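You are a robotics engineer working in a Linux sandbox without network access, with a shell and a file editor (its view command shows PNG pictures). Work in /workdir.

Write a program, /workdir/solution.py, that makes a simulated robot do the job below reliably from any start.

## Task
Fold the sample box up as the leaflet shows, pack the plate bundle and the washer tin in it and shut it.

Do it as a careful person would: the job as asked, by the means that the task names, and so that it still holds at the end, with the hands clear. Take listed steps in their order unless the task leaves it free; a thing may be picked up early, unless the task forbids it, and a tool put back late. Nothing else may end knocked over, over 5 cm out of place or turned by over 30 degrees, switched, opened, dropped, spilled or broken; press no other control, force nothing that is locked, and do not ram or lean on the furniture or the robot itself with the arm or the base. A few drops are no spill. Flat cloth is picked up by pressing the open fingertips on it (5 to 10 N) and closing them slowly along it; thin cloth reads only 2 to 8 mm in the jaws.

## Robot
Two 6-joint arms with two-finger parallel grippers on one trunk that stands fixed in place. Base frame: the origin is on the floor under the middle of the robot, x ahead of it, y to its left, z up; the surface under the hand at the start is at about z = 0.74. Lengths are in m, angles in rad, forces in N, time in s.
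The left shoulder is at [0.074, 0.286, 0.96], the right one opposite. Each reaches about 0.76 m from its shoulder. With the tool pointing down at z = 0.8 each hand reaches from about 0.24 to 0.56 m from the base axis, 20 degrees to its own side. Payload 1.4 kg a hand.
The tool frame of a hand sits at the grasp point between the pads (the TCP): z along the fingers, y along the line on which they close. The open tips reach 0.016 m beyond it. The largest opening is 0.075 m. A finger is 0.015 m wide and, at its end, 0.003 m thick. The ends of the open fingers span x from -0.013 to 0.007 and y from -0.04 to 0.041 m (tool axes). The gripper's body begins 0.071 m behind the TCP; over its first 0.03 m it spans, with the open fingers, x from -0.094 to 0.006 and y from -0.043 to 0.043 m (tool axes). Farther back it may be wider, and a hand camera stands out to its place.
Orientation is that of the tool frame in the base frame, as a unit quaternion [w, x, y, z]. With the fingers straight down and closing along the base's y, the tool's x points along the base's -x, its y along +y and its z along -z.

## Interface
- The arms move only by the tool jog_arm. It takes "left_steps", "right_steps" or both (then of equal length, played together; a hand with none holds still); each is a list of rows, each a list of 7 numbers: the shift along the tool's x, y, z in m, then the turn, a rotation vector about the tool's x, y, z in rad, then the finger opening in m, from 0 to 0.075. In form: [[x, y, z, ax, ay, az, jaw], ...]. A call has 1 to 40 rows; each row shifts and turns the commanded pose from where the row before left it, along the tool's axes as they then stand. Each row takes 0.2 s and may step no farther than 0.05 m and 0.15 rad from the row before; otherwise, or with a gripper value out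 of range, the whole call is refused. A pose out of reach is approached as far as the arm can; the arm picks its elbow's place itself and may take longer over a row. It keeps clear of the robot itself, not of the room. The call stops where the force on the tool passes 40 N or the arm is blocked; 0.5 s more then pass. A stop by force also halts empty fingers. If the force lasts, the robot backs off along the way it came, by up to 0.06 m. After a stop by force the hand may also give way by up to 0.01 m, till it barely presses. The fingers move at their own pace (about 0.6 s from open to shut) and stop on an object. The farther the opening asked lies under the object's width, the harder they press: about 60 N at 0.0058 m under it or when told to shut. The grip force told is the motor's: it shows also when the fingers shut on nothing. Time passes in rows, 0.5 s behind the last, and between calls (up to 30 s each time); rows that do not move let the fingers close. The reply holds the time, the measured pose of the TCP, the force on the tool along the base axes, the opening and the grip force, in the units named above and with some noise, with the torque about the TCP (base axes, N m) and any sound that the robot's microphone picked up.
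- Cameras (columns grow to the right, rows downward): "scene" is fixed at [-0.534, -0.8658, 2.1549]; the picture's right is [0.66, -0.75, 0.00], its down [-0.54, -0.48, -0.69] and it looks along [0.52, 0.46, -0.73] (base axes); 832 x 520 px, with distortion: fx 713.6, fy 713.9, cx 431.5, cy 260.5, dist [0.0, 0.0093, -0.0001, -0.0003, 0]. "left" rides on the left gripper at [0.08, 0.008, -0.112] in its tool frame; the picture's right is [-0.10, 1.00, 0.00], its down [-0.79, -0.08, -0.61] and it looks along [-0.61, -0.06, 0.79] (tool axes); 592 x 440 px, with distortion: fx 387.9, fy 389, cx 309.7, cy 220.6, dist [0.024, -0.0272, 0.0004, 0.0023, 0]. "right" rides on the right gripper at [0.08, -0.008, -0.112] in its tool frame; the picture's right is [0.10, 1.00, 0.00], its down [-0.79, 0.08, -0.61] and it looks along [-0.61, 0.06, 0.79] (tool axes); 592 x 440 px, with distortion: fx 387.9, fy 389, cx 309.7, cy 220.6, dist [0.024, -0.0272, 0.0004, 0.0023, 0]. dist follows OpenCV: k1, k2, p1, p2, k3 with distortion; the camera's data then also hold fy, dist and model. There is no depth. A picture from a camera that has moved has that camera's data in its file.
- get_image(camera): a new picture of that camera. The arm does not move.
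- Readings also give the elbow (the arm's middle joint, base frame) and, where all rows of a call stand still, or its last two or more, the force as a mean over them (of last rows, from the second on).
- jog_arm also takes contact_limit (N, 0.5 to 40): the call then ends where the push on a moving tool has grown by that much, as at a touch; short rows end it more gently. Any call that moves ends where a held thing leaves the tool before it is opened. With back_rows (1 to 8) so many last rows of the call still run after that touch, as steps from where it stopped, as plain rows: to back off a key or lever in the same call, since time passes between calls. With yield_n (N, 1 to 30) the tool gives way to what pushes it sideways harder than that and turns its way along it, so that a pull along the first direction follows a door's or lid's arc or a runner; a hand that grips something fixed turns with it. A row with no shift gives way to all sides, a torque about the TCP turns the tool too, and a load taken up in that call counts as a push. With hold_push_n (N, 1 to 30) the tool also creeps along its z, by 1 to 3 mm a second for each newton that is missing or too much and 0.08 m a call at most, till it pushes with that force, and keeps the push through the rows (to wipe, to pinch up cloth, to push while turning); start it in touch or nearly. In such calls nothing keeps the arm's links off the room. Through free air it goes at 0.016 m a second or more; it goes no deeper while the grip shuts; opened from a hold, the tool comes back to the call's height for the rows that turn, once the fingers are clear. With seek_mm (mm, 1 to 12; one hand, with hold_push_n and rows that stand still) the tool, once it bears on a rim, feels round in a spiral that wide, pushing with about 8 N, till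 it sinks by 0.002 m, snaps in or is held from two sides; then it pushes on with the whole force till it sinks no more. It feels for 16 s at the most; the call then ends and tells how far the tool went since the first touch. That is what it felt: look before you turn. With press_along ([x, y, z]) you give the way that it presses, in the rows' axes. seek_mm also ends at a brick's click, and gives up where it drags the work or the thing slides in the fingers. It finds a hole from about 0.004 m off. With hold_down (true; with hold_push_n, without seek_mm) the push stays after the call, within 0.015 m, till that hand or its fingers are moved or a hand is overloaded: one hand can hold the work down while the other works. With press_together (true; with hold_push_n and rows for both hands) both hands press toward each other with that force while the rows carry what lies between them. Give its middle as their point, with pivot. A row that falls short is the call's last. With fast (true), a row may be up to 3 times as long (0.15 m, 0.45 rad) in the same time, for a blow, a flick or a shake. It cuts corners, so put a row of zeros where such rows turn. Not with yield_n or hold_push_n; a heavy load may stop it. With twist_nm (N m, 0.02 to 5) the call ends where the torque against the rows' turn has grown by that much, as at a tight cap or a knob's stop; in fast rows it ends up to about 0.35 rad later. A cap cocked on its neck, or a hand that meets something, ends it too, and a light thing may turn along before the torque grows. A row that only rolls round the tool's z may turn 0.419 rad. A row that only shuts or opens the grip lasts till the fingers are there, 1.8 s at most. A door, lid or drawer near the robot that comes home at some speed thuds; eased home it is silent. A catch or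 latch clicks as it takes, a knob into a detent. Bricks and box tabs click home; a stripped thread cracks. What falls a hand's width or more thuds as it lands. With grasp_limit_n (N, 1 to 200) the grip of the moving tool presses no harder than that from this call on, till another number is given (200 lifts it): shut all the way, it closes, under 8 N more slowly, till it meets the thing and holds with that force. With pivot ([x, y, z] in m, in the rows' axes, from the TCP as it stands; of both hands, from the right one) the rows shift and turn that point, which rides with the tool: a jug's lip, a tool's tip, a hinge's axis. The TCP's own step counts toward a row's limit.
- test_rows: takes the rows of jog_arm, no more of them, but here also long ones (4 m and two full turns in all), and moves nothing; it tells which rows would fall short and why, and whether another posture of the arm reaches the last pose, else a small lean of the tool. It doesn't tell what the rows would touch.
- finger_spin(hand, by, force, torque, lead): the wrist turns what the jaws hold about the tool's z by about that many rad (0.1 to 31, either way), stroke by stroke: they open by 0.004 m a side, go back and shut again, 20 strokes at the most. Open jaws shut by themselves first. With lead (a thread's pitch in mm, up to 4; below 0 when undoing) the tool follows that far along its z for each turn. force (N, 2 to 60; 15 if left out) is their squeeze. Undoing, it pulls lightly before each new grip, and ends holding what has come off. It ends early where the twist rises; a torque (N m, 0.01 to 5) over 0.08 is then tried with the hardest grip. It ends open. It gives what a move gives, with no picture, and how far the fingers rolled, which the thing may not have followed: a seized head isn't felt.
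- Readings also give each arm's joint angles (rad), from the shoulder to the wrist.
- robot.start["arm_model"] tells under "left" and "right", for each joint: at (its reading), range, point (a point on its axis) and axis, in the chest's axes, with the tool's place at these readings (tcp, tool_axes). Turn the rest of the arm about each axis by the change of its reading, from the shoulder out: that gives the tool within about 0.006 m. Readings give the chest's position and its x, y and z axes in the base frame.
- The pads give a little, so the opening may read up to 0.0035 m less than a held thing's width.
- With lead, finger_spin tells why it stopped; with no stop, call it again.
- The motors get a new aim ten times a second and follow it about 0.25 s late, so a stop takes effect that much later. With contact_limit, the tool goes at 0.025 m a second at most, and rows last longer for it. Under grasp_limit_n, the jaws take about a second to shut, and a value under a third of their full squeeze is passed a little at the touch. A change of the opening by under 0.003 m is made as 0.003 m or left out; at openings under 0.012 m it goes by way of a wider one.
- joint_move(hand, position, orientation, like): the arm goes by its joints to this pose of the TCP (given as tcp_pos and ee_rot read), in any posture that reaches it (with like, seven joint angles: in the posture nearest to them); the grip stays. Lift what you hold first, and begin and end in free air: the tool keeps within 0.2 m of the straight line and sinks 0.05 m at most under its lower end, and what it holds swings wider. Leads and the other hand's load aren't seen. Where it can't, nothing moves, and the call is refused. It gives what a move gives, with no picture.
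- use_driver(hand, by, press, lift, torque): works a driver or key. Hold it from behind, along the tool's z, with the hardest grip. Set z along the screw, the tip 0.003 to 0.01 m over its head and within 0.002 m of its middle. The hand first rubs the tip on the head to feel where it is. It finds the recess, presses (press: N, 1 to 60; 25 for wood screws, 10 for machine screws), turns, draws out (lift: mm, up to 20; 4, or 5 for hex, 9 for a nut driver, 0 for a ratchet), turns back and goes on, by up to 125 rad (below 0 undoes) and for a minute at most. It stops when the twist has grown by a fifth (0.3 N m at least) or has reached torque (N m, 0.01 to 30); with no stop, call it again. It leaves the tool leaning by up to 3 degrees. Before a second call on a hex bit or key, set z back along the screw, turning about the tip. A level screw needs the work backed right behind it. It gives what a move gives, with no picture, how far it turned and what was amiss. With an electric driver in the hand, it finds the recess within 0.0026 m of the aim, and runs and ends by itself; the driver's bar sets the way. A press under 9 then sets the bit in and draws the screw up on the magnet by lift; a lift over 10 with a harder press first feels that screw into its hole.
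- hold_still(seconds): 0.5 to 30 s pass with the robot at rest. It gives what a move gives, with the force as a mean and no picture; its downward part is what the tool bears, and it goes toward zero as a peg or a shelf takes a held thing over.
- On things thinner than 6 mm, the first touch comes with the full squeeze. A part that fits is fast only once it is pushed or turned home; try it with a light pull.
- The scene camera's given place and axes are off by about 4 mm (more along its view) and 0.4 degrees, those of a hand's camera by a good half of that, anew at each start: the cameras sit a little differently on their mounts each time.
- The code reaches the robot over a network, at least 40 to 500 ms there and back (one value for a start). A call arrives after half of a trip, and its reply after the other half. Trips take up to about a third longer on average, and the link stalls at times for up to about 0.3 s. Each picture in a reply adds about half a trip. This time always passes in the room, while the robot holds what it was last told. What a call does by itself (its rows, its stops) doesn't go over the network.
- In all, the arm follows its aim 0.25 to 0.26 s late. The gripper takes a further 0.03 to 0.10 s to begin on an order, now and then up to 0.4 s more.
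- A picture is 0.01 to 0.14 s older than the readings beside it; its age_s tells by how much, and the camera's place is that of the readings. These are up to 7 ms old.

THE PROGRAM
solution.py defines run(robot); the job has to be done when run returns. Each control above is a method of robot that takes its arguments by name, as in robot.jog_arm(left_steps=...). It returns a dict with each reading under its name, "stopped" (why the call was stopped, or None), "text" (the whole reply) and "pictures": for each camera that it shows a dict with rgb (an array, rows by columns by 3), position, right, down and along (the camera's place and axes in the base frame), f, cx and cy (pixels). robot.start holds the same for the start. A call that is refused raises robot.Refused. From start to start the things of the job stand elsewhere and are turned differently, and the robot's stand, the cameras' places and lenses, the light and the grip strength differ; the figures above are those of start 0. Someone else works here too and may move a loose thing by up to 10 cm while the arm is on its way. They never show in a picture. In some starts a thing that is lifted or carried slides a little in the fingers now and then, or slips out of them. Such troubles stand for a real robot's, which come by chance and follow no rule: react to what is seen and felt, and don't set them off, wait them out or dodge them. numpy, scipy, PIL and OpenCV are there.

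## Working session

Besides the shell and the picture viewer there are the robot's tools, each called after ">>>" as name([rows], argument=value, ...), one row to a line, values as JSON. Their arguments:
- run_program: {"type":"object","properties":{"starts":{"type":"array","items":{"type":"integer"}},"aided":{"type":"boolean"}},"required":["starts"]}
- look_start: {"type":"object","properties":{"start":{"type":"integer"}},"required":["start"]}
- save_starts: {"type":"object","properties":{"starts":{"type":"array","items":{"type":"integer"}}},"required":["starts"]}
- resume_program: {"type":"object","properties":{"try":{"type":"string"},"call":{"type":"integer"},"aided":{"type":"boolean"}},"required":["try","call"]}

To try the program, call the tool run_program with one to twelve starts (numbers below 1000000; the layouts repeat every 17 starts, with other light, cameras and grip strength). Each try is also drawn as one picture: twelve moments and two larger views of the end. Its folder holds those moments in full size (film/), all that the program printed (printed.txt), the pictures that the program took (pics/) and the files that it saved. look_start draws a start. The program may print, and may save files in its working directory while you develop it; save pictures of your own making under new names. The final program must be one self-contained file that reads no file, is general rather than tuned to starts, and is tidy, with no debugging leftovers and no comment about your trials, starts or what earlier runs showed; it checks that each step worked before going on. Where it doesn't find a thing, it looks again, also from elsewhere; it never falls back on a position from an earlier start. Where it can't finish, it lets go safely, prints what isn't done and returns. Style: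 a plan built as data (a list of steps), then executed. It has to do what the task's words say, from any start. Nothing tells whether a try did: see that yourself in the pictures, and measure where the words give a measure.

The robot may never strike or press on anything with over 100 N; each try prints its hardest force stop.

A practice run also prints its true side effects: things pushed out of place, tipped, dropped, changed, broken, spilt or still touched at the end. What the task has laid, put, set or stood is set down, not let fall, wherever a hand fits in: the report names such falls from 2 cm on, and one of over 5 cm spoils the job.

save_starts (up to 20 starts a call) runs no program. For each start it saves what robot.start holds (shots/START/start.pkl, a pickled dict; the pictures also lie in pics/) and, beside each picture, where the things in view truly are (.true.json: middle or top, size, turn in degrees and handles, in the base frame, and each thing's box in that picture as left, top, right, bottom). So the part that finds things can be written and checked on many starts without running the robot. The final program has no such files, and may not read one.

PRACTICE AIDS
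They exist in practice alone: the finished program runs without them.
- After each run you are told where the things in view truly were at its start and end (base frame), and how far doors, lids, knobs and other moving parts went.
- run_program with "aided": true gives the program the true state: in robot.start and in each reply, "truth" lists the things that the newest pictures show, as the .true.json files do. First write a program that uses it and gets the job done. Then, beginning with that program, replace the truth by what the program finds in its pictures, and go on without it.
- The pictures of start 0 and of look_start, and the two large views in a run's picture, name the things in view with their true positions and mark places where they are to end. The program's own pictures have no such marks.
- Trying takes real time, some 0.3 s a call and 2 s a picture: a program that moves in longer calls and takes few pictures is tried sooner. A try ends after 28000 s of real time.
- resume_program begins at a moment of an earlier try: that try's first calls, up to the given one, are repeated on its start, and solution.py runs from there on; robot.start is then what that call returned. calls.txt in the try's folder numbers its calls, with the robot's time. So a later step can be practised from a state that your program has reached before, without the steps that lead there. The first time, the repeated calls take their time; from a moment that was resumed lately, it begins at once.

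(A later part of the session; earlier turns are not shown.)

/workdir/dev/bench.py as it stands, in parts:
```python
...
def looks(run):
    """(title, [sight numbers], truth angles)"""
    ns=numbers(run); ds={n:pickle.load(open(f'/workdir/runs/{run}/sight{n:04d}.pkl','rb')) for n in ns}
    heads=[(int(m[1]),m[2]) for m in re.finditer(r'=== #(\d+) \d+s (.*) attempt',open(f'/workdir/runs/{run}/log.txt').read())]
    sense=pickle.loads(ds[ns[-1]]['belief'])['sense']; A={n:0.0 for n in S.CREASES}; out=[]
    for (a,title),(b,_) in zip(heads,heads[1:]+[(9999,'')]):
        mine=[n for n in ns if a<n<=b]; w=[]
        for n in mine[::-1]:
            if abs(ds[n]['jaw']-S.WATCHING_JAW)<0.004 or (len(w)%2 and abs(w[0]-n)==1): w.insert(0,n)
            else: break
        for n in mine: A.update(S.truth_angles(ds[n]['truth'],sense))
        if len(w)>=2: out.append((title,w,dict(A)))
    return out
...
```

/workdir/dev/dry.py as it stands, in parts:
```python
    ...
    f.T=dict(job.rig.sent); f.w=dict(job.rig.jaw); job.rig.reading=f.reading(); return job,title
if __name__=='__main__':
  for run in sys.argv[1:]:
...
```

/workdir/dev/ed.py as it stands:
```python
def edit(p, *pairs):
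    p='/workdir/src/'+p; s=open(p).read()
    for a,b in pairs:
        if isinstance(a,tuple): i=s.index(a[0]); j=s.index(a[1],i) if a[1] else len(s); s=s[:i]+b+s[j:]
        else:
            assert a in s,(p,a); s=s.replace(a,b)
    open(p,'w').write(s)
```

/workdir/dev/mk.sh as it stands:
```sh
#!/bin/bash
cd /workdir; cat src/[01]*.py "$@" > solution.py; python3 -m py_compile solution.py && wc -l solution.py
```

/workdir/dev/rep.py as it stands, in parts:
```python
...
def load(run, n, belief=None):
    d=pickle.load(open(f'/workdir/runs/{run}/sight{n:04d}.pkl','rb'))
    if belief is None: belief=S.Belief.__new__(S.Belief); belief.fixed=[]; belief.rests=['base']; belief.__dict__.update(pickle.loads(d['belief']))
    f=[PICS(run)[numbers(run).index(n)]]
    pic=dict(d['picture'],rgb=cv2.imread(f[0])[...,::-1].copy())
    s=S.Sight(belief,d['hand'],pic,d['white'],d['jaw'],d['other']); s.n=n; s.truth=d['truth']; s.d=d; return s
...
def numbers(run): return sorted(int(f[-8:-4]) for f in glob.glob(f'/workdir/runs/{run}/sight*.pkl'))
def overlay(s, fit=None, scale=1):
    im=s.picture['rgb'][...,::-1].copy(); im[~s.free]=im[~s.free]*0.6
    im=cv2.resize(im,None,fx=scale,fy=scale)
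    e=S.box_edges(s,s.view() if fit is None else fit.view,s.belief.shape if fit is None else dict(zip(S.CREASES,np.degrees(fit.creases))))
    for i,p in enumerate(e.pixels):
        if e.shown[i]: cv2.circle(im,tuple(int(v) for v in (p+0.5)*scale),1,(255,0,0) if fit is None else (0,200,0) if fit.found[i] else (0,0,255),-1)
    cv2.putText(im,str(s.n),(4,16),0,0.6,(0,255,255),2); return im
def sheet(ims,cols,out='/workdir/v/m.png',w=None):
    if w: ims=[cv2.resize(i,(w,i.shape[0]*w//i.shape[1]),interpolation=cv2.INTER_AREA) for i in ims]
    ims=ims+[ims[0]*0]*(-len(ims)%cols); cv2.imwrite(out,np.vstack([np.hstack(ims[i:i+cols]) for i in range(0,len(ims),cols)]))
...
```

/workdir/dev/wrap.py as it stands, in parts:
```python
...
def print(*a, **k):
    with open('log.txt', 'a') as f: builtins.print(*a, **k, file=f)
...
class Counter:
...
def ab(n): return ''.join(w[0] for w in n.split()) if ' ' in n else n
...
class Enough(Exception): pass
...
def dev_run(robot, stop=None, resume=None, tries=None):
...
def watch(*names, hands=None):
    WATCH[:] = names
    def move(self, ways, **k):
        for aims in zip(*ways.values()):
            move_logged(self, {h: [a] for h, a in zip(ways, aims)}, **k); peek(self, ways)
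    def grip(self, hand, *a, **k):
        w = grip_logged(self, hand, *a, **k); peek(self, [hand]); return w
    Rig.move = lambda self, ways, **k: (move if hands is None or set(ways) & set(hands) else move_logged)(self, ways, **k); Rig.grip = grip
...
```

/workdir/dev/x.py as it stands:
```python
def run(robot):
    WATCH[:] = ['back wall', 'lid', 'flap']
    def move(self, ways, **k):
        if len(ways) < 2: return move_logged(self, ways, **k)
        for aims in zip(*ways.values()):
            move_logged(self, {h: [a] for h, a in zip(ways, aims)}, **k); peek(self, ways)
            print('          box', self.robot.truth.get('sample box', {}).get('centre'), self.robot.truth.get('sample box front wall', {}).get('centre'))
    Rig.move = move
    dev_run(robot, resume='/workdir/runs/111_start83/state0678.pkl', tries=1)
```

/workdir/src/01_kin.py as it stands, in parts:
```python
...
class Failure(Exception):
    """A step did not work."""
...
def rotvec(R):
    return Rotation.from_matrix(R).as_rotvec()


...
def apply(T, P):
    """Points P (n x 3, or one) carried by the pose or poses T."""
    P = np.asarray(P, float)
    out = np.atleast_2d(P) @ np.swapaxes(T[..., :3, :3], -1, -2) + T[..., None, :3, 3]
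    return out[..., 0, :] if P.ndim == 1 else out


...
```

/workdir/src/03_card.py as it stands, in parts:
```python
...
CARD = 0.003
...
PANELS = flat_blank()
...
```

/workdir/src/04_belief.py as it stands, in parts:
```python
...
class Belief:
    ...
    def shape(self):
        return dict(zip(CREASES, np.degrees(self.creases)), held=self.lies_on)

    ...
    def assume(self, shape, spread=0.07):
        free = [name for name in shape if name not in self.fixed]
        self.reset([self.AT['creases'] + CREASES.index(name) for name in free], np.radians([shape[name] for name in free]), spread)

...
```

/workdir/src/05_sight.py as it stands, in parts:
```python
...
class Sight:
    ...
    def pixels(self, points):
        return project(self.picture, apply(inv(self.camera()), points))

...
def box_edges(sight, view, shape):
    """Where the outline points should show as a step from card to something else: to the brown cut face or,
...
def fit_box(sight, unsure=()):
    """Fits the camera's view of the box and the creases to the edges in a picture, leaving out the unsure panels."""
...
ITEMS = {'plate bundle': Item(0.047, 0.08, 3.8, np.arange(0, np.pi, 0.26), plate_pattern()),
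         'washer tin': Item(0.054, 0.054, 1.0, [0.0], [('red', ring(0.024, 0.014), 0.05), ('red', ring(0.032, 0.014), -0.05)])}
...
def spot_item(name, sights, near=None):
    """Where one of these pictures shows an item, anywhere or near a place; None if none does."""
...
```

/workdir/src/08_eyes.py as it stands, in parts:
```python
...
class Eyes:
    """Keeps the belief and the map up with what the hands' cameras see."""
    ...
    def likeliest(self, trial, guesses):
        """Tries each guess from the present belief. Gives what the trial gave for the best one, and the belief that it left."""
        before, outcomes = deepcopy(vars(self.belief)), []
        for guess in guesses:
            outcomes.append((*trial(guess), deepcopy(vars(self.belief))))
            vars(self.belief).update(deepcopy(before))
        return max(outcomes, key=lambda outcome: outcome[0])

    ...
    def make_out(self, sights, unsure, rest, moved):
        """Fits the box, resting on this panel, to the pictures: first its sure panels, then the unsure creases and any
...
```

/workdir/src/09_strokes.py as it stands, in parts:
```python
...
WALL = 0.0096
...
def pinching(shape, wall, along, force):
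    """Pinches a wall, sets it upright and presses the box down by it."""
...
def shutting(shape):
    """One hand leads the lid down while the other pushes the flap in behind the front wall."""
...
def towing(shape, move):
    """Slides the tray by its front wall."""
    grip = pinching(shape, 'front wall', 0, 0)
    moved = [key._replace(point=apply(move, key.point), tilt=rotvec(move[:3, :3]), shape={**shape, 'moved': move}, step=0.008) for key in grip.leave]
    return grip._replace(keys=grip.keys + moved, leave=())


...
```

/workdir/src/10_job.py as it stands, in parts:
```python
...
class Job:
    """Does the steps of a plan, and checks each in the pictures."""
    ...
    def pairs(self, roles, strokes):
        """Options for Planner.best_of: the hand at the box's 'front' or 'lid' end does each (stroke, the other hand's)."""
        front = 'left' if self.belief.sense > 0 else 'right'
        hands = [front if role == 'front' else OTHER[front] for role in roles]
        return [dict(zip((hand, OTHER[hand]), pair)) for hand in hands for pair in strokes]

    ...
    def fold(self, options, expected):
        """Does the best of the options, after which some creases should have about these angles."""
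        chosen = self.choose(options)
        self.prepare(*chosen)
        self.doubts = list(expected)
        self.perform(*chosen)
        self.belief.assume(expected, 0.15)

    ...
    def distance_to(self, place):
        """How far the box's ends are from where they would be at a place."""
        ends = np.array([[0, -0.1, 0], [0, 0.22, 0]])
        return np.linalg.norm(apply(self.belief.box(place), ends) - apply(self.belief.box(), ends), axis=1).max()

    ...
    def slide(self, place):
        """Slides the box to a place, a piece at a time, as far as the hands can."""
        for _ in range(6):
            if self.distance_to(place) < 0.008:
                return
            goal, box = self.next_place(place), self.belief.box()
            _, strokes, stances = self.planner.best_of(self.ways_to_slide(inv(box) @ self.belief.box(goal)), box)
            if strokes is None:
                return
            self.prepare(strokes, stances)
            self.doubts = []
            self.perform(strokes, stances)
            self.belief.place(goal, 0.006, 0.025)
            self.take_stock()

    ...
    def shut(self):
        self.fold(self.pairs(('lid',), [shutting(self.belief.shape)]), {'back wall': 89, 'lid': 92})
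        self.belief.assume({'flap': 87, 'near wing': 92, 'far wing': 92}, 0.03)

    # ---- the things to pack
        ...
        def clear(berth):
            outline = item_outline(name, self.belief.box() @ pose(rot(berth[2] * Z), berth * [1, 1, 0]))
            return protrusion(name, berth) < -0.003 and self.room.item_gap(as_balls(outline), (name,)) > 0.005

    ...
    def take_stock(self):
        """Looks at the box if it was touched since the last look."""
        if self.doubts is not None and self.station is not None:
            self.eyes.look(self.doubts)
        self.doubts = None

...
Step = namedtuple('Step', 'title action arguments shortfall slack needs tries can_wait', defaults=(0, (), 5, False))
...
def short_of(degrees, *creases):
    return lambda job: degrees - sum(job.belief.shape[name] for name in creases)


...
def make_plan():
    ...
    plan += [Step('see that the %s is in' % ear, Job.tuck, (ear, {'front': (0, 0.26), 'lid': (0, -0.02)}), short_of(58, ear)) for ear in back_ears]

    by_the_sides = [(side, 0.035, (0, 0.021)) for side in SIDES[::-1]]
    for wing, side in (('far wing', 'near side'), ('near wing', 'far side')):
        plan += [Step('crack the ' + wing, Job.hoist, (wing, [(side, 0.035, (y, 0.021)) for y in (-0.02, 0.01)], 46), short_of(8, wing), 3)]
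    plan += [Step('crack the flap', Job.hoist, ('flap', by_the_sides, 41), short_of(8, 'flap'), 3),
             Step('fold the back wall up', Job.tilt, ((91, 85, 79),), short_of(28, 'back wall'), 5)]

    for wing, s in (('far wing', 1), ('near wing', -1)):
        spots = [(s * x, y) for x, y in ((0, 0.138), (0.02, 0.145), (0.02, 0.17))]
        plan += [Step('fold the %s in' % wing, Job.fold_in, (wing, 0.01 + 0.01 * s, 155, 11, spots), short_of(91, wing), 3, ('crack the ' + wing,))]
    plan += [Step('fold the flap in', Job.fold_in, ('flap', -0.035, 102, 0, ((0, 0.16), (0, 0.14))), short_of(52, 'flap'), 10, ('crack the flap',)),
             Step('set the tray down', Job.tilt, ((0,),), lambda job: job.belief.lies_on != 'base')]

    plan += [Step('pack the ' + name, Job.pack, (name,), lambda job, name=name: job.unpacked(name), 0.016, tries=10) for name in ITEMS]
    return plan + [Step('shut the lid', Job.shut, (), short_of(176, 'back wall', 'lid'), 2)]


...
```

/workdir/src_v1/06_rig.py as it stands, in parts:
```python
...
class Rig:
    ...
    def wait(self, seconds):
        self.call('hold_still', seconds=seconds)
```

```bash
cd /workdir/dev; cat > shutchk.py <<'EOF'
from rep import *
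import re
from concurrent.futures import ProcessPoolExecutor
def post(run):
    log=open(f'/workdir/runs/{run}/log.txt').read()
    if 'shut the lid attempt' not in log: return None
    tail=log[log.rindex('shut the lid attempt'):]
    m=list(re.finditer(r'#(\d+) [lr] aim',tail))
    if not m: return None
    last=int(m[-1].group(1)); ns=numbers(run)
    return [n for n in ns if n<last][-1], [n for n in ns if n>last]
def check(run):
    p=post(run)
    if not p or not p[1]: return ''
    pre,ns=p; b0=load(run,pre).belief; out=[]
    for k in range(0,len(ns),2):
        if k in (6,12): out.append('||')
        group=ns[k//6*6:k+2]; belief=load(run,group[0]).belief
        if NEW and k<6: belief.assume({n:b0.shape[n] for n in ('flap','near wing','far wing')},0.04)
        eyes=S.Eyes.__new__(S.Eyes); eyes.belief=belief
        sights=[load(run,n,belief) for n in group]
        score,doubted,plain,state=eyes.likeliest(lambda g: eyes.make_out(sights,{'back wall','lid'},*g),S.product(belief.rests,(False,True)))
        vars(belief).update(state); sh=belief.shape
        seen=[name[0] for name in S.ITEMS if S.spot_item(name,sights) is not None]
        out.append('%d%s bw%.0f l%.0f f%.0f%s'%(score,'P' if plain else '',sh['back wall'],sh['lid'],sh['flap'],' SEEN'+''.join(seen) if seen else ''))
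    return run+': '+' | '.join(out)
NEW=sys.argv[1]=='new'
S.Eyes.register=S._register
if __name__=='__main__':
    with ProcessPoolExecutor(4) as ex:
        for r in ex.map(check,sys.argv[2:]):
            if r: print(r)
EOF
nproc; time PYTHONPATH=$PYTHONPATH:. python3 shutchk.py old $(cd ../runs; ls -d 111_* 105_* 104_* 103_* 102_* 107_* 2>/dev/null)
```

```text
2
102_start15: 16P bw86 l97 f87
105_start17: 50P bw86 l96 f87
105_start18: 64P bw87 l96 f87
105_start20: 35P bw87 l96 f87
105_start24: 60P bw87 l96 f87
105_start30: 94P bw90 l92 f87
105_start33: 72P bw86 l96 f87
107_start49: 0 bw89 l92 f87 | 32P bw84 l97 f87
111_start37: 7P bw84 l96 f87 | 0 bw89 l92 f87 | 0 bw89 l92 f87 | || | 8P bw87 l96 f87 | 5P bw87 l96 f87 | 14P bw87 l96 f87 | || | 15P bw87 l96 f87 | 42P bw87 l96 f87
111_start40: 46P bw85 l96 f87
111_start42: 53P bw87 l96 f87
111_start45: 66P bw84 l98 f87
111_start55: 28P bw91 l91 f87
111_start61: 126P bw88 l96 f87
111_start66: 27P bw85 l97 f87
111_start83: 56 bw76 l23 f87 SEENpw | 0 bw89 l92 f87 SEENpw | 33P bw90 l90 f87 SEENpw
real	0m32.926s
user	0m54.519s
sys	0m0.589s
```

```bash
cd /workdir/dev; cat > /tmp/o.py <<'EOF'
from rep import *
ims=[]
for run,ns in (('111_start37',(379,380)),('111_start55',None),('111_start66',None)):
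    for n in ns or numbers(run)[-2:]:
        s=load(run,n); s.belief.assume({'back wall':88,'lid':94.5}); f=S.fit_box(s); im=overlay(s,f,2)
        e=S.box_edges(s,f.view,s.belief.shape); c=e.pixels[e.shown].mean(0)*2; x=int(np.clip(c[0]-300,0,1184-600)); y=int(np.clip(c[1]-250,0,880-500)); ims.append(im[y:y+500,x:x+600])
        print(run,n,{S.ab(nm):'%d/%d'%(f.found[S.EDGE_OWNER==i].sum(),f.shown[S.EDGE_OWNER==i].sum()) for i,nm in enumerate(S.PANELS) if f.shown[S.EDGE_OWNER==i].any()})
sheet(ims,3)
EOF
PYTHONPATH=$PYTHONPATH:. python3 /tmp/o.py
```

```text
Traceback (most recent call last):
  File "/tmp/o.py", line 5, in <module>
    s=load(run,n); s.belief.assume({'back wall':88,'lid':94.5}); f=S.fit_box(s); im=overlay(s,f,2)
                                                                                    ~~~~~~~^^^^^^^
  File "/workdir/dev/rep.py", line 21, in overlay
    e=S.box_edges(s,s.view() if fit is None else fit.view,s.belief.shape if fit is None else dict(zip(S.CREASES,np.degrees(fit.creases))))
  File "/workdir/solution.py", line 626, in box_edges
    points, out, along, poses = edge_points(view, shape)
                                ~~~~~~~~~~~^^^^^^^^^^^^^
  File "/workdir/solution.py", line 604, in edge_points
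    poses = view[..., None, :, :] @ stacked_poses(shape)
                                    ~~~~~~~~~~~~~^^^^^^^
  File "/workdir/solution.py", line 274, in stacked_poses
    return np.stack(np.broadcast_arrays(*panel_poses(shape).values()), -3)
                                         ~~~~~~~~~~~^^^^^^^
  File "/workdir/solution.py", line 269, in panel_poses
    back = shape.get('moved', np.eye(4)) @ inv(poses[shape['held']])
                                                     ~~~~~^^^^^^^^
KeyError: 'held'
```

View /workdir/v/m.png

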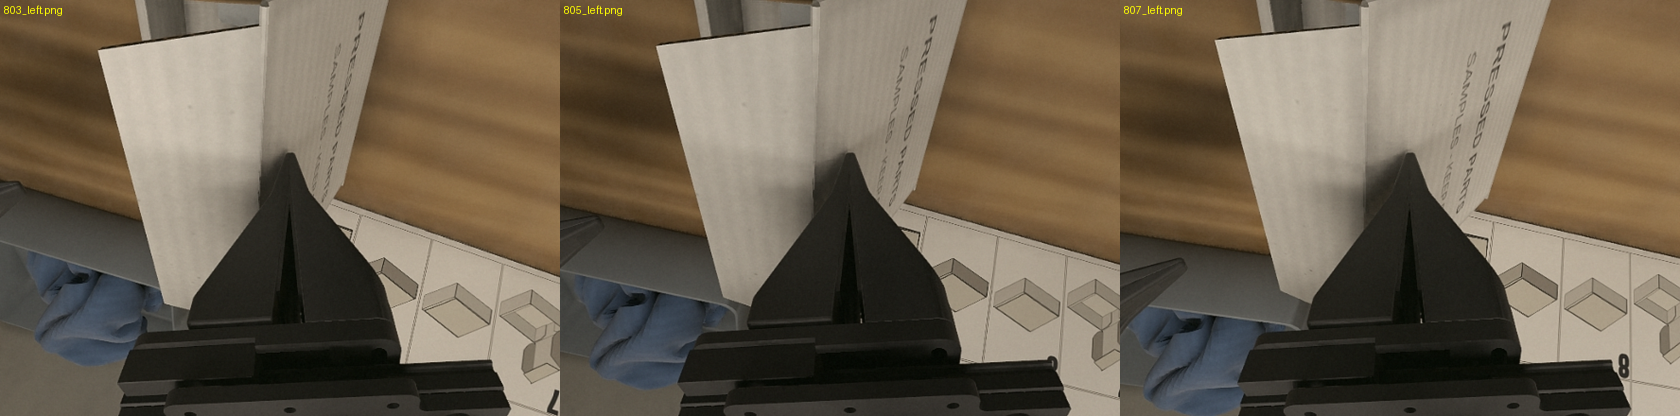

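```bash
cd /workdir/dev; sed -i 's/dict(zip(S.CREASES,np.degrees(fit.creases))))/dict(zip(S.CREASES,np.degrees(fit.creases)),held=s.belief.lies_on))/' rep.py; PYTHONPATH=$PYTHONPATH:. python3 /tmp/o.py
```

```text
111_start37 379 {'base': '0/2', 'fw': '3/10', 'wt': '12/12', 'bw': '16/18', 'lid': '5/6', 'ns': '39/51', 'nfe': '0/5', 'nbe': '4/8', 'fs': '8/12', 'ffe': '0/1', 'fbe': '0/5'}
111_start37 380 {'base': '5/24', 'fw': '12/38', 'bw': '3/5', 'lid': '7/9', 'ns': '4/8', 'fs': '16/22', 'fbe': '1/2'}
111_start55 407 {'fw': '0/16', 'wt': '0/24', 'bw': '0/10', 'lid': '21/21', 'ns': '21/28', 'nfe': '5/5', 'nbe': '3/10', 'fs': '3/4', 'ffe': '4/5'}
111_start55 408 {'base': '1/9', 'fw': '38/38', 'lid': '9/9', 'ns': '2/6', 'fbe': '1/4'}
111_start66 562 {'fw': '5/22', 'wt': '24/24', 'bw': '5/22', 'lid': '26/27', 'ns': '22/23', 'nfe': '0/5', 'nbe': '0/5', 'fs': '4/5', 'ffe': '0/5', 'fbe': '0/5'}
111_start66 563 {'base': '4/9', 'fw': '13/38', 'lid': '8/9', 'ns': '7/7', 'fbe': '0/2'}
```

View /workdir/v/m.png

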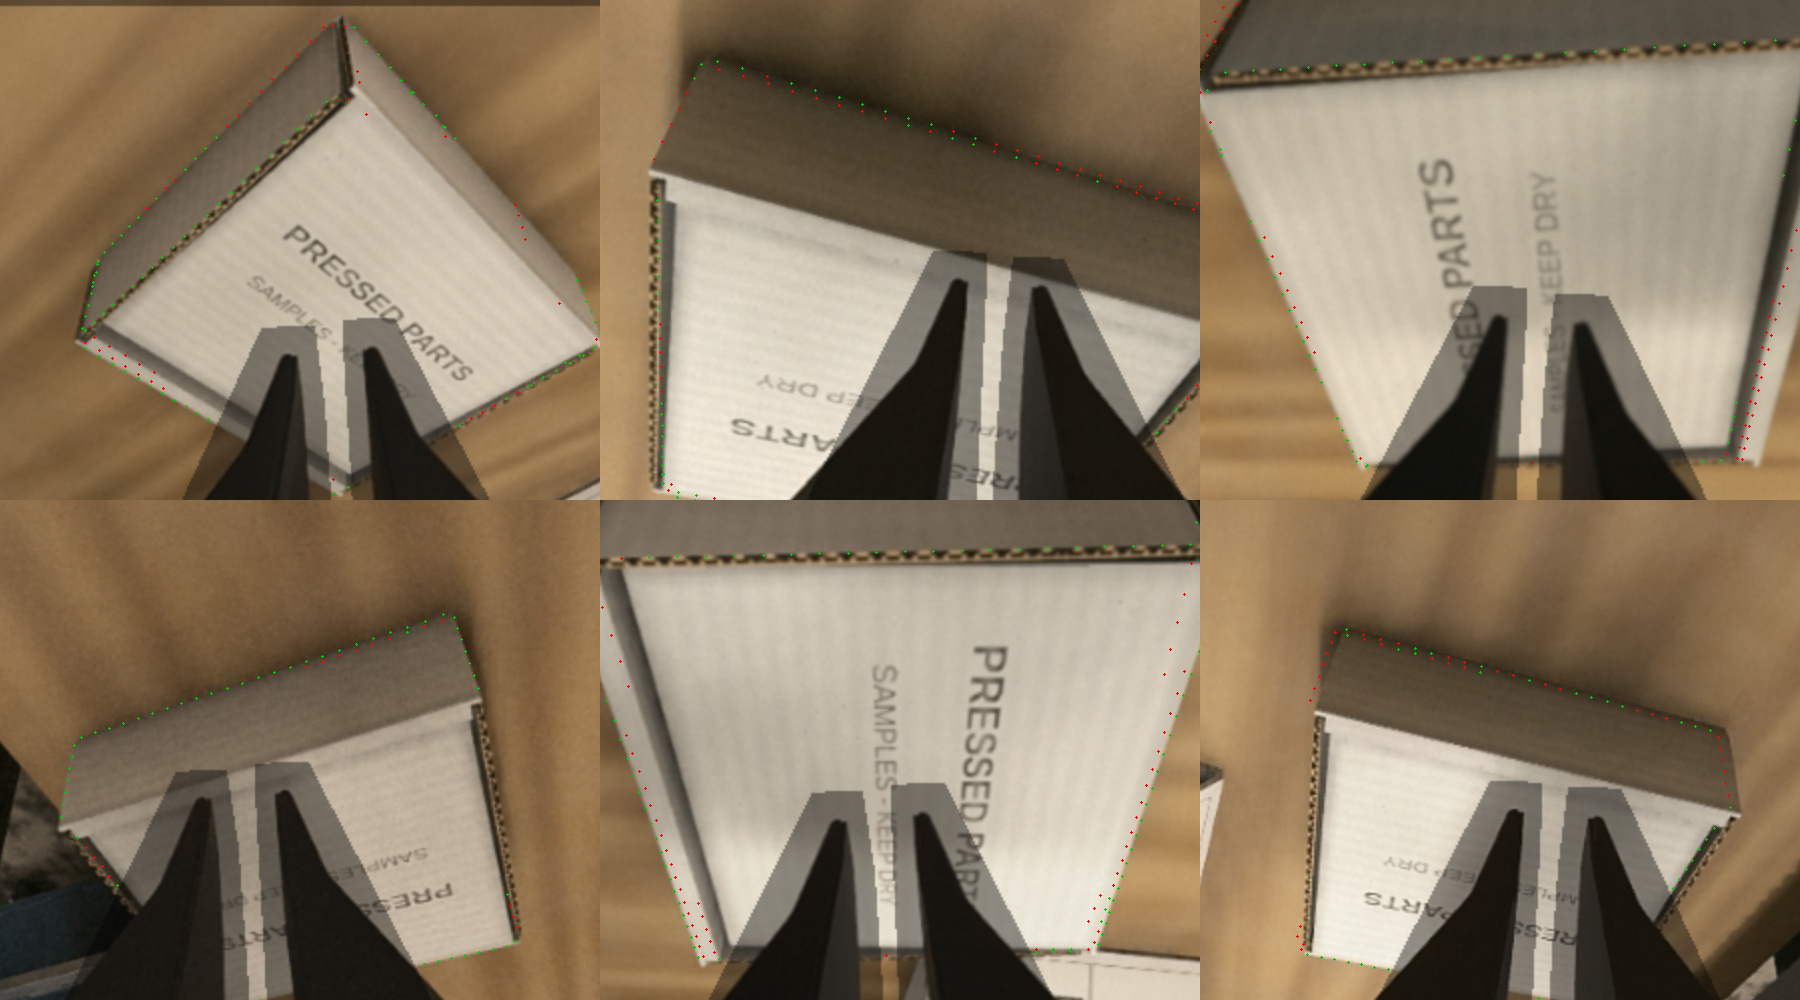

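```bash
cd /workdir; sed -n '/fold the far wing in/,/fold the near wing in/p' runs/111_start83/log.txt | sed -E 's/ +/ /g' | cut -c1-170 | tail -32; grep -n "def wait" -A 6 src/06_rig.py; grep -n "def sweeping" -A 22 src/09_strokes.py; for r in runs/1{02,03,04,05,07,11}_*; do [ -f $r/log.txt ] && awk '/^=== .*(wing in|flap in|pack the plate bundle attempt 0)/{printf "%s ", p; } /^ +[a-z]+ -?[0-9]+/{p=""; for(i=1;i<NF;i++) if($i=="nw"||$i=="fw") p=p $i $(i+1) ","}END{print FILENAME}' $r/log.txt; done
```

```text
 fit #535 r 40/42 [0.2 1.1 0.5] 0.1s
 #536 r aim [ -9.6 -72.2 99.8] miss [ 1.2 -0.1 -1.2] F [-0.2 -0.2 -0.6] w40.0
 fit #538 r 90/181 [-0. -0. -0.] 0.1s
 fit #539 l 100/124 [12.1 3.2 -0. ] 0.1s
 fit #538 r 91/181 [-0. -0. -0.] 0.1s
 fit #539 l 100/124 [ 0.2 1.3 -0. ] 0.1s
 #539 1685s cpu533 base [ 331.6 -113.8 2.6] err None tilt None
 bw 37 lid -3 flap 9 nw 16 nbe 87 fw 10 fbe 87
 plan cost 0.0 option 0 of 2 {'r': ([-0.2, 0.0, -0.98], [0.98, 0.0, -0.2])} at [ 331.6 -113.8] 0.1s
 fit #541 r 40/41 [0.5 1.3 0.3] 0.1s
 #542 r aim [ -1.3 -74.4 100. ] miss [ 0.7 -0.6 -1.4] F [-0.4 -0.1 -0.6] w40.0
 fit #544 r 95/180 [-0. -0. -0.] 0.1s
 fit #545 l 106/128 [ 7.9 3.2 -0. ] 0.1s
 fit #544 r 94/180 [-0. -0. -0.] 0.1s
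 fit #545 l 106/128 [-4. 1.3 -0. ] 0.1s
 #545 1705s cpu535 base [ 332.5 -113.3 3.5] err None tilt None
 bw 37 lid -3 flap 9 nw 16 nbe 87 fw 10 fbe 87
 plan cost 2.3 option 2 of 3 {'l': ([-0.06, -0.64, -0.76], [0.08, 0.76, -0.64]), 'r': ([0.1, 0.17, -0.98], [0.51, 0.84, 0.2])} at [ 332.5 -113.3] 2.6s
 fit #547 r 45/62 [ 0.1 -0.7 -0.1] 0.1s
 #548 r aim [ 20. 170. 4.6] miss [ 3.1 -0.9 0.8] F [ 1.6 -1.7 23.9] w35.0
 fit #550 l 24/38 [-0.1 -0.3 -0.5] 0.1s
 #551 l aim [-139.9 233. 1.2] miss [-0.4 -0.7 0.6] F [0.5 1.9 7. ] w44.7
 #553 l aim [-58.1 233. 16.3] miss [ 7.7 1.6 -7. ] F [-2.4 -0.5 9.6] w20.3
 #555 l aim [-65.8 233. 85.3] miss [-0.5 -0.5 -0.3] F [-1. -0.3 -1.5] w20.0
 #557 r aim [ 20. 149. 111.] miss [ 0.2 -0. 0.2] F [-1.3 -0.9 -0.5] w35.0
 fit #560 l 31/88 [ 0. -0. 0.] 0.1s
 fit #561 r 11/114 [ 0. 0. -0.] 0.1s
 fit #560 l 63/94 [ 2.4 0.9 -0.1] 0.1s
 fit #561 r 86/130 [-0.4 1.1 -0.3] 0.1s
 #561 1772s cpu542 back wall [ 330.9 -114.3 2.7] err None tilt None
 bw 34 lid 3 flap 9 nw 16 nbe 88 fw 110 fbe 85
=== #561 1772s fold the near wing in attempt 0
158:    def wait(self, seconds):
159-        self.call('hold_still', seconds=seconds)
137:def sweeping(shape, name, along, end, press):
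138-    """Folds a cracked panel over, presses on it and lets it come back. A wing is first bent a little further, to get a
139-    better hold under it."""
140-    def sweep(start, end, count):
141-        return sweep_keys(lambda angle: {**shape, name: angle}, name, along, np.r_[start, np.linspace(start + 10, end, count)],
142-                          width(name), 0.2, ([70, 125], [0.045, 0.02]), 1)
143-
144-    keys = sweep(max(shape[name], 5), end, 11)
145-    if 'wing' in name and shape[name] < 16:
146-        first, again = sweep(max(shape[name], 5), 54, 4), sweep(20, end, 11)
147-        keys = first + [first[-3]._replace(force=NONE), again[1]._replace(step=0.007), again[2]] + again[4:]
148-    last = keys[-1]._replace(then=8)
149-    back = [key._replace(force=NONE) for key in keys[-1:-4:-1]]
150-    keys += [last._replace(force=-press * (Z + 0.25 * PANELS[name].out)) if press else last] + back + [above(back[-1], 0.06)]
151-    return Stroke(keys, *edge_stances(PANELS[name].out), (name, PANELS[name].parent))
152-
153-
154-def tucking(shape, ear, span, locked, end=150):
155-    """Turns an ear of a standing side inward with the narrow edge of the shut fingers, low down; over this span of
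156-    its angles the hand turns with it. If the finger ends trail the hand, a side that is not locked bends over instead."""
157-    side = PANELS[ear].parent
158-    upward, along = np.sign(crease_axis(ear) @ PANELS[side].out), -0.017 * PANELS[side].out[0]
159-
nw18(17),fw10(10), nw18(18),fw102(103), nw18(18),fw103(103), nw18(18),fw103(103), nw19(18),fw103(103~), nw19(18),fw103(103~), nw103(103),fw103(103~), nw103(103),fw103(103), runs/102_start15/log.txt
runs/103_start15/log.txt
 runs/104_start15/log.txt
nw12(12),fw14(14), nw12(12),fw101(103), nw104(103),fw103(103~), nw103(103),fw104(103), runs/105_start17/log.txt
nw11(11),fw10(10), nw10(11),fw102(103), nw104(103),fw103(103~), nw103(103),fw103(103~), runs/105_start18/log.txt
nw12(10),fw9(9), nw11(10),fw102(103), nw103(102),fw103(103~), nw102(102),fw104(103), runs/105_start20/log.txt
nw11(10),fw10(10), nw10(10),fw72(69), nw9(10),fw103(103), nw102(101),fw103(103~), nw101(101),fw104(103), runs/105_start24/log.txt
nw14(13),fw12(12), nw14(13),fw102(103), nw102(101),fw103(103~), nw101(101),fw103(103), runs/105_start30/log.txt
runs/105_start32/log.txt
nw11(11),fw11(11), nw12(11),fw103(103), nw102(98),fw102(103), nw99(98),fw104(103), runs/105_start33/log.txt
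runs/105_start49/log.txt
nw17(16),fw14(14), nw17(17),fw103(103), nw102(101),fw104(103~), nw102(101),fw104(103), runs/107_start49/log.txt
nw14,fw9, nw14,fw105, nw102,fw103, nw102,fw103, runs/111_start37/log.txt
nw14,fw10, nw14,fw102, nw104,fw103, nw103,fw104, runs/111_start40/log.txt
nw11,fw12, nw11,fw103, nw101,fw103, nw101,fw104, runs/111_start42/log.txt
nw16,fw9, nw16,fw103, nw104,fw103, nw103,fw103, runs/111_start45/log.txt
nw13,fw9, nw12,fw103, nw104,fw103, nw103,fw103, runs/111_start55/log.txt
nw11,fw9, nw10,fw110, nw103,fw104, nw103,fw104, runs/111_start61/log.txt
nw16,fw15, nw16,fw108, nw104,fw102, nw103,fw104, runs/111_start66/log.txt
nw16,fw10, nw16,fw110, nw104,fw85, nw103,fw86, runs/111_start83/log.txt
```

```bash
cd /workdir; sed -n 1,135p src/09_strokes.py | grep -n "def \|^[A-Z]" | head -30; grep -n "def pinching" -A 16 src/09_strokes.py; grep -n "def latching" -A 16 src/09_strokes.py; grep -n "def tilting" -A 22 src/09_strokes.py; grep -E "^===|wt " runs/107_start49/log.txt runs/102_start15/log.txt | sed -E 's/.*log.txt://; s/ +/ /g' | cut -c1-44 | awk '/^===/{t=$0;next}{if(t)print t; t=""; print "   ",$2,$4}' | tail -50 | paste -sd' ' | sed 's/===/\n/g'
```

```text
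7:LEANS = np.arange(-0.7, 0.75, 0.1)
8:SLOW = 0.0035
9:HEEL = np.array([-0.094, 0, -0.071])
10:WALL = 0.0096
13:def on_panel(shape, name, along, out, depth=0.0):
19:def panel_ways(shape, name):
25:def stances(closing, leans=LEANS, swivels=(0,), cants=(0,)):
33:def edge_stances(out):
38:def any_stances():
42:def above(key, height):
46:def landing(key, height=0.07):
51:def holding(point, panel, shape, force=22, jaw=0.05):
57:def pinching(shape, wall, along, force):
66:def prying(shape, name, edge, along, end):
71:    def bent(angle):
74:    def key(angle, reach, force, step, then=0):
78:    def lifting(share, lift, step, then=0):
90:def hoisting(shape, name, handle, along, spot, end):
92:    def bent(angle):
95:    def grip(angle, depth=0.024):
98:    def key(share, jaw, pull=0.0, depth=0.024, step=0.008, then=0):
112:def sweep_keys(bent, name, along, angles, lever, lean, jaws, finger):
57:def pinching(shape, wall, along, force):
58-    """Pinches a wall, sets it upright and presses the box down by it."""
59-    upright, thick, wide = {**shape, wall: 90}, *((WALL, 0.04) if wall == 'front wall' else (CARD, 0.06))
60-    key = Key(on_panel(upright, wall, along, width(wall) - 0.022, (thick - CARD) / 2), wide)
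61-    shut = key._replace(jaw=thick - 0.002, shape=upright)
62-    keys = [above(key, 0.065), key, key._replace(jaw=0.03), key._replace(jaw=0.018), shut, shut, shut._replace(force=-force * Z)]
63-    return Stroke(keys, *stances(PANELS[wall].out), FRONT if wall == 'front wall' else (wall,), [shut, key._replace(jaw=0.04), above(key._replace(jaw=0.04), 0.065)])
64-
65-
66-def prying(shape, name, edge, along, end):
67-    """Cracks a crease of the flat blank: tips the blank up by a finger pressed against the opposite edge. The finger
68-    is first pressed on the table and then eased, so that it slides against the edge without leaving the table."""
69-    axis, out, length = crease_axis(edge), PANELS[edge].out, width(edge)
70-
71-    def bent(angle):
72-        return {**shape, name: angle, edge: 0, 'held': name}
73-
218:def latching(shape):
219-    """Presses the inner wall's two tabs home."""
220-    keys = []
221-    for x in (0.035, -0.035):
222-        key = Key(np.array([x, -0.0775, 0.059]), 0.0, -25 * Z, shape=shape)
223-        keys += [above(key, 0.035), key._replace(force=-3 * Z, step=0.005), key._replace(then=0.5), key._replace(force=NONE), above(key, 0.035)]
224-    return Stroke(keys, *stances(Y), FRONT)
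225-
226-
227-def tipped(shape, angle, draw=0.0):
228-    """The shape with the tray tipped over its back edge, and drawn toward its front."""
229-    return {**shape, 'held': 'base', 'back wall': max(shape['back wall'], angle), 'moved': pose(p=-draw * Y) @ bending('back wall', -angle)}
230-
231-
232-def tilting(shape, along, start, top, draw):
233-    """Turns the tray over its back edge by a side, up to an angle and down onto its base. Once the lid lies on the
234-    table, that folds the back wall. To spare the wrist, the box is drawn toward its front for that."""
232:def tilting(shape, along, start, top, draw):
233-    """Turns the tray over its back edge by a side, up to an angle and down onto its base. Once the lid lies on the
234-    table, that folds the back wall. To spare the wrist, the box is drawn toward its front for that."""
235-    def key(angle, drawn=0.0, jaw=0.001, depth=0.027, step=0.006):
236-        bent = tipped(shape, angle, drawn)
237-        return Key(on_panel(bent, 'near side', along, width('near side') - depth), jaw, NONE, NONE, np.radians(top / 2 - angle) * X, bent, step)
238-
239-    def pressing(angle, onward):
240-        return key(angle, draw)._replace(force=np.interp(angle, [0, 45, 90], [1, 2, 5]) * (onward * Y - Z))
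241-
242-    keys = [key(start, 0, 0.04, -0.04, 0.02), key(start, 0, 0.04, step=0.02), key(start), key(start), key(start, draw)]
243-    if top > start:
244-        keys += [pressing(angle, 0.3) for angle in np.linspace(start, top, 6)[1:-1]] + [pressing(top, 0.3)._replace(then=6)]
245-    keys += [pressing(angle, 0) for angle in np.linspace(top, 0, 5)[1:]] + [key(0), key(0, 0, 0.04), key(0, 0, 0.04), key(0, 0, 0.04, -0.04, 0.02)]
246-    return Stroke(keys, *stances(X, LEANS / 1.4), ('near side',))
247-
248-
249-def rocking(shape, spot, laid):
250-    """Presses the raised lid onto the table, which rocks the box over its back edge; it then takes the shape laid."""
251-    hold = holding(np.array(spot), 'lid', laid, jaw=0.035)
252-    arc = [Key(apply(panel_poses(bent)['lid'], np.r_[spot, CARD + 0.006]), 0.035, shape=bent, step=0.005)
253-           for bent in (tipped(shape, share * shape['back wall']) for share in (0, 0.35, 0.7))]
254-    arc.insert(0, above(arc[0], 0.05)._replace(shape=shape))

 #264 667s turn the near back ear in atte     -3(0) 82(83)     -3(0) 82(83)     -3(0) 2(0) 
 #289 758s turn the near back ear in atte     -4(0) 3(0~)     -4(0) 4(0~)     -4(0) 4(0~)     -4(0) 3(0~)     -4(0) 4(0~) 
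 #328 874s turn the far front ear in atte     -4(0) 3(0) 
 #340 907s turn the near front ear in att     -5(0) 4(0)     -6(0) 4(0) 
 #358 956s crack the front wall attempt 0     -6(0!!) 4(0~)     -7(0!!) 4(0~)     -7(0!!) 5(0~)     -7(0!!) 5(0) 
 #386 1045s crack the front wall attempt      -6(0!!) 6(0)     -6(0!!) 6(0) 
 #638 1862s shut the lid attempt 0     90(85) 31(32)     90(85) 90(95)     90(84) 90(95)     90(83!!) 90(96)     90(83!!) 90(96!!) 
 #201 572s crack the front wall attempt 0     -2(0~) 77(77)
```

```bash
cd /workdir/dev; cat > /tmp/e.py <<'EOF'
from ed import edit
edit('09_strokes.py', ('''    """Slides the tray by its front wall."""
    grip = pinching(shape, 'front wall', 0, 0)
    moved = [key._replace(point=apply(move, key.point), tilt=rotvec(move[:3, :3]), shape={**shape, 'moved': move}, step=0.008) for key in grip.leave]
''', '''    """Slides the tray by its front wall, bearing down so that the tabs stay home."""
    grip = pinching(shape, 'front wall', 0, 5)
    moved = [key._replace(point=apply(move, key.point), tilt=rotvec(move[:3, :3]), shape={**shape, 'moved': move}, step=0.008)
             for key in grip.keys[-1:] + grip.leave]
'''))
edit('10_job.py', ('''        for _ in range(6):
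            if self.distance_to(place) < 0.008:
''', '''        for near_enough in np.linspace(0.008, 0.016, 6):
            if self.distance_to(place) < near_enough:
'''),
('''        self.fold(self.pairs(('lid',), [shutting(self.belief.shape)]), {'back wall': 89, 'lid': 92})
        self.belief.assume({'flap': 87, 'near wing': 92, 'far wing': 92}, 0.03)
''', '''        """The packed items go with the box from here on. The shut lid has to hide them."""
        self.room.items.clear()
        flap = self.belief.shape['flap']
        self.fold(self.pairs(('lid',), [shutting(self.belief.shape)]), {'back wall': 89, 'lid': 92})
        sights = self.eyes.watch(['lid'], np.zeros(len(PANELS)))
        if any(spot_item(name, sights) is not None for name in ITEMS):
            self.rig.wait(25)
            self.belief.assume({'back wall': 35, 'lid': 15}, 0.15)
            raise Failure('the lid has sprung open')
        self.belief.assume({'flap': 87}, 0.03)
'''),
('''        flap = self.belief.shape['flap']
''', ''),
('''    for wing, s in (('far wing', 1), ('near wing', -1)):
        spots = [(s * x, y) for x, y in ((0, 0.138), (0.02, 0.145), (0.02, 0.17))]
        plan += [Step('fold the %s in' % wing, Job.fold_in, (wing, 0.01 + 0.01 * s, 155, 11, spots), short_of(91, wing), 3, ('crack the ' + wing,))]
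    plan += [Step('fold the flap in', Job.fold_in, ('flap', -0.035, 102, 0, ((0, 0.16), (0, 0.14))), short_of(52, 'flap'), 10, ('crack the flap',)),
             Step('set the tray down', Job.tilt, ((0,),), lambda job: job.belief.lies_on != 'base')]
''', '''    def wing_steps(title):
        return [Step(title % wing, Job.fold_in, (wing, 0.01 + 0.01 * s, 155, 11, ((0, 0.138), (0.02 * s, 0.145), (0.02 * s, 0.17))),
                     short_of(91, wing), 3, ('crack the ' + wing,)) for wing, s in (('far wing', 1), ('near wing', -1))]

    plan += wing_steps('fold the %s in')
    plan += [Step('fold the flap in', Job.fold_in, ('flap', -0.035, 102, 0, ((0, 0.16), (0, 0.14))), short_of(52, 'flap'), 10, ('crack the flap',))]
    plan += wing_steps('see that the %s is in')
    plan += [Step('set the tray down', Job.tilt, ((0,),), lambda job: job.belief.lies_on != 'base')]
'''))
EOF
PYTHONPATH=$PYTHONPATH:. python3 /tmp/e.py; cd ..; cat > dev/x.py <<'EOF'
def run(robot):
    global load_state
    old = load_state
    load_state = lambda r, p: (old(r, p)[0], 'see that the far wing is in')
    dev_run(robot, resume='/workdir/runs/111_start83/state0637.pkl')
EOF
dev/mk.sh dev/wrap.py dev/x.py
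```

```text
2465 solution.py
```

>>> resume_program(try="111_start83", call=637, aided=true)

```text
start 83: the program ran to its end; ended at 2279 s after 81 calls; force stops 0; side effects: none; picture: runs/113_start83/film.png
truly, at the start (base frame, m): sample box middle [0.326, 0.072, 0.741], turned -3.0 degrees; plate bundle middle [0.261, -0.228, 0.748], turned -57.0 degrees; sample box inside top [0.326, 0.074, 0.743], turned -3.0 degrees; washer tin middle [0.406, -0.211, 0.748], turned -77.0 degrees; sample box back wall middle [0.332, 0.181, 0.741], turned to -0.0 degrees (shut 90.0, open 0.0); sample box left side middle [0.212, 0.079, 0.741], turned to -0.0 degrees (shut 90.0, open 0.0); sample box left back ear middle [0.218, 0.186, 0.741], turned to 0.0 degrees (shut 90.0, open 0.0); sample box right side middle [0.44, 0.065, 0.741], turned to -0.0 degrees (shut 90.0, open 0.0); sample box right back ear middle [0.446, 0.173, 0.741], turned to 0.0 degrees (shut 90.0, open 0.0); sample box front wall middle [0.32, -0.037, 0.741], turned to -0.0 degrees (shut 90.0, open 0.0); sample box lid middle [0.338, 0.285, 0.741], turned to 0.0 degrees (shut 90.0, open 0.0); sample box left front ear middle [0.206, -0.029, 0.741], turned to -0.0 degrees (shut 90.0, open 0.0); sample box wall top middle [0.318, -0.068, 0.741], turned to -0.0 degrees (shut 90.0, open 0.0); sample box right front ear middle [0.433, -0.042, 0.741], turned to -0.0 degrees (shut 90.0, open 0.0); sample box left lid wing middle [0.235, 0.294, 0.741], turned to 0.0 degrees (shut 90.0, open 0.0); sample box inner wall middle [0.316, -0.098, 0.741], turned to 0.0 degrees (shut 90.0, open 0.0)
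truly, at the end (base frame, m): sample box middle [0.33, -0.083, 0.741], turned 4.0 degrees; folded work shirt middle [0.34, 0.646, 0.769], turned -89.0 degrees; sample box wall top middle [0.336, -0.161, 0.797], turned to 78.5 degrees (shut 90.0, open 0.0); sample box front wall middle [0.336, -0.165, 0.769], turned to 89.6 degrees (shut 90.0, open 0.0); sample box inner wall middle [0.335, -0.158, 0.771], turned to 100.6 degrees (shut 90.0, open 0.0); ear defenders middle [-0.05, -0.75, 1.001], turned 170.0 degrees
truly, parts that move: sample box back wall turns from 90 (shut) to 0 (open) degrees: -0 at the start, -2.7 to 90.4 on the way, 87.9 at the end; sample box left side turns from 90 (shut) to 0 (open) degrees: -0 at the start, -0 to 140.8 on the way, 89.9 at the end; sample box left back ear turns from 90 (shut) to 0 (open) degrees: 0 at the start, -9.7 to 157.6 on the way, 89.5 at the end; sample box right side turns from 90 (shut) to 0 (open) degrees: -0 at the start, -0 to 146 on the way, 90.6 at the end; sample box right back ear turns from 90 (shut) to 0 (open) degrees: 0 at the start, -22.3 to 156.5 on the way, 89.5 at the end; sample box front wall turns from 90 (shut) to 0 (open) degrees: -0 at the start, -0.2 to 90.5 on the way, 89.6 at the end; sample box lid turns from 90 (shut) to 0 (open) degrees: 0 at the start, -1.2 to 94.6 on the way, 94.6 at the end; sample box left front ear turns from 90 (shut) to 0 (open) degrees: -0 at the start, -9.5 to 151.7 on the way, 89.6 at the end
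END None
```

```bash
cd /workdir; grep -E "^===|wt |^[a-z].*:|base \[" runs/113_start83/log.txt | sed -E 's/ +/ /g' | cut -c1-130; sed -n '/roll the front wall over/,/crack the far wing/p' runs/111_start83/log.txt | sed -E 's/ +/ /g' | cut -c1-150 | tail -32
```

```text
=== #637 0s see that the far wing is in attempt 0
 wt 90(81!!) iw 90(98!!) bw 31(31) flap 68(69) nw 103(103) nbe 87(87) fw 104(104) fbe 87(87)
=== #653 2089s set the tray down attempt 0
 #660 2114s cpu11 base [ 348.1 -149. -4. ] err [ 2.5 -3.6 -0.2] tilt 0
 wt 90(81!!) iw 90(98!!) bw 28(31) lid 2(-0) flap 68(69) nw 104(103) nbe 87(87) fw 104(104~) fbe 87(87)
=== #660 2114s pack the plate bundle attempt 0
 #677 2156s cpu13 base [ 347.4 -147.4 -4.1] err [ 1.8 -2.1 -0.3] tilt 0
 wt 90(81!!) iw 90(98!!) bw 29(31) lid 2(-0) flap 69(69) nw 104(103) nbe 87(87) fw 105(104~) fbe 86(87)
=== #677 2156s pack the washer tin attempt 0
 #694 2194s cpu17 base [ 348.1 -146.9 -4. ] err [ 2.5 -1.6 -0.2] tilt 0
 wt 90(81!!) iw 90(98!!) bw 29(31) flap 69(69) nw 104(103) nbe 86(87) fw 105(104) fbe 86(87)
=== #694 2194s shut the lid attempt 0
 #700 2215s cpu21 base [ 342.2 -117.9 -0.8] err [ 3.1 -2. -0.1] tilt 0
 wt 90(80!!) iw 90(99!!) bw 30(31) flap 69(69) nw 103(103) nbe 85(87) fw 104(104~) fbe 86(87)
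 #706 2236s cpu22 base [332.1 -79.6 3.6] err [ 2.5 -1.1 -0.1] tilt 0
 wt 90(79!!) iw 90(100!!) bw 30(31) flap 70(69) nw 103(103) nbe 85(87) fw 103(104~) fbe 86(87)
 #717 2269s cpu26 base [333. -85.3 4.2] err [ 3. -2.3 0.1] tilt 0
 wt 90(78!!) iw 90(101!!) bw 86(88) lid 96(95) flap 87(85) nw 103(102) nbe 85(90) fw 103(103) fbe 86(90)
 plan cost 0.0 option 0 of 12 {'r': ([-0.0, 0.0, -1.0], [0.7, -0.71, -0.0]), 'l': ([-0.0, -0.0, -1.0], [0.97, 0.25, -0.0])} at [ 335.9 -107.4] 0.6s
 fit #406 r 42/53 [-0.7 -1.7 0.9] 0.1s
 fit #407 l 36/42 [ 0.6 -0.8 0.3] 0.1s
 #408 r aim [ 11. -52.6 73. ] miss [-1.2 -0.4 0.1] F [-0. 0.4 -0.2] w50.0
 #408 l aim [ -4.5 215.9 73. ] miss [-1.1 0.2 0.5] F [-0.2 -0.1 -1.8] w50.0
 fit #410 r 125/161 [ 3. 1.2 -0.1] 0.1s
 fit #411 l 122/135 [-0.9 1.5 0.2] 0.1s
 #411 1232s cpu437 base [ 332.5 -111.6 4.7] err None tilt None
 fw 10 ns 77 nfe 83 nbe 88 fs 77 fw 6 ffe 88 fbe 88
 plan cost 0.5 option 0 of 2 {'r': ([0.34, 0.03, -0.94], [0.94, 0.08, 0.34]), 'l': ([0.0, -0.56, -0.83], [0.0, 0.83, -0.56])} at [ 332.5 -111.6] 0.2s
 fit #413 r 75/92 [ 1.7 -0.1 0.6] 0.1s
 fit #414 l 61/66 [ 1.4 -2.7 0.2] 0.1s
 #415 l aim [-86.5 45. 35.9] miss [ 0.8 -1.1 -0.4] F [ 0.6 0.2 10.6] w2.0
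 #416 r aim [ 42. -207.6 2.7] miss [0.5 0.6 2.1] F [ 1. -0.1 4.6] w0.0
 #417 r aim [ 42. -43.6 80.9] miss [0.6 2.2 3.1] F [-0.3 0.1 5.4] w54.2
 plan cost 3.0 option 0 of 2 {'r': ([0.34, 0.03, -0.94], [0.94, 0.08, 0.34]), 'l': ([0.0, -0.39, -0.92], [0.0, 0.92, -0.39])} at [ 333.7 -110.2] 0.1s
 #418 l aim [-86.5 45. 100.9] miss [-0.5 -1. -0.4] F [-0.1 0.7 -0.9] w40.0
 #420 l aim [86.5 45. 35.6] miss [ 1. -0.1 -1.6] F [-0.8 0. 13.3] w2.0
 !! #421 stopped in row 13 (right hand): the held thing left the tool; the commanded pose is now the measured
 #425 r aim [ 42. -61. 16.7] miss [-5.4 8.2 2.4] F [-0.6 2.1 3. ] w30.2
 #426 r grip 0 -> 8.3
 #427 r grip 0 -> 9.0
 ** #428 heard: click, click
 #428 r aim [-76.9 -87.6 56. ] miss [0.6 4.7 5.9] F [ 0.4 0.4 29.6] w9.2
 #429 r grip 20 -> 20.3
 #430 r aim [ 42. -63. 92.7] miss [-0.6 -2. -0.7] F [-0.5 -0.1 -0.6] w29.0
 #431 l aim [ 86.5 45. 100.6] miss [-0.5 0.3 -0.3] F [-0.1 1. -0.9] w40.0
 fit #434 r 104/158 [-1.9 -1.2 -0.9] 0.1s
 fit #435 l 80/122 [ 2.2 -1.2 -0.1] 0.1s
 #435 1292s cpu439 base [ 333. -109.3 4.1] err None tilt None
 nbe 87 fw 6 fbe 87
=== #435 1292s crack the far wing attempt 0
```

```bash
cd /workdir/dev; cat > /tmp/e.py <<'EOF'
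from ed import edit
edit('09_strokes.py', ('''    """Slides the tray by its front wall, bearing down so that the tabs stay home."""
    grip = pinching(shape, 'front wall', 0, 5)
    moved = [key._replace(point=apply(move, key.point), tilt=rotvec(move[:3, :3]), shape={**shape, 'moved': move}, step=0.008)
             for key in grip.keys[-1:] + grip.leave]
''', '''    """Slides the tray by its front wall."""
    grip = pinching(shape, 'front wall', 0, 0)
    moved = [key._replace(point=apply(move, key.point), tilt=rotvec(move[:3, :3]), shape={**shape, 'moved': move}, step=0.008) for key in grip.leave]
'''), ('''    """Pinches a wall, sets it upright and presses the box down by it."""
    upright, thick, wide = {**shape, wall: 90}, *((WALL, 0.04) if wall == 'front wall' else (CARD, 0.06))
''', '''    """Pinches a wall, the hollow front one but lightly, sets it upright and presses the box down by it."""
    upright, thick, wide, squeeze = {**shape, wall: 90}, *((WALL, 0.04, 0.0006) if wall == 'front wall' else (CARD, 0.06, 0.002))
'''), ('key._replace(jaw=thick - 0.002, shape=upright)', 'key._replace(jaw=thick - squeeze, shape=upright)'))
EOF
PYTHONPATH=$PYTHONPATH:. python3 /tmp/e.py; cd ..; cat > dev/x.py <<'EOF'
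def run(robot):
    job, _ = load_state(Counter(robot), '/workdir/runs/111_start83/state0637.pkl')
    job.doubts = []; job.take_stock()
    here = job.belief.x[:3].copy()
    for d in ([-0.012, 0.06, 0.1], [0, 0, 0], [-0.012, 0.05, 0.05], [-0.012, 0.035, 0.1]):
        print('=== goal', (here + d) * [1000, 1000, 57.3]); job.slide(here + d)
EOF
dev/mk.sh dev/wrap.py dev/x.py
```

```text
2465 solution.py
```

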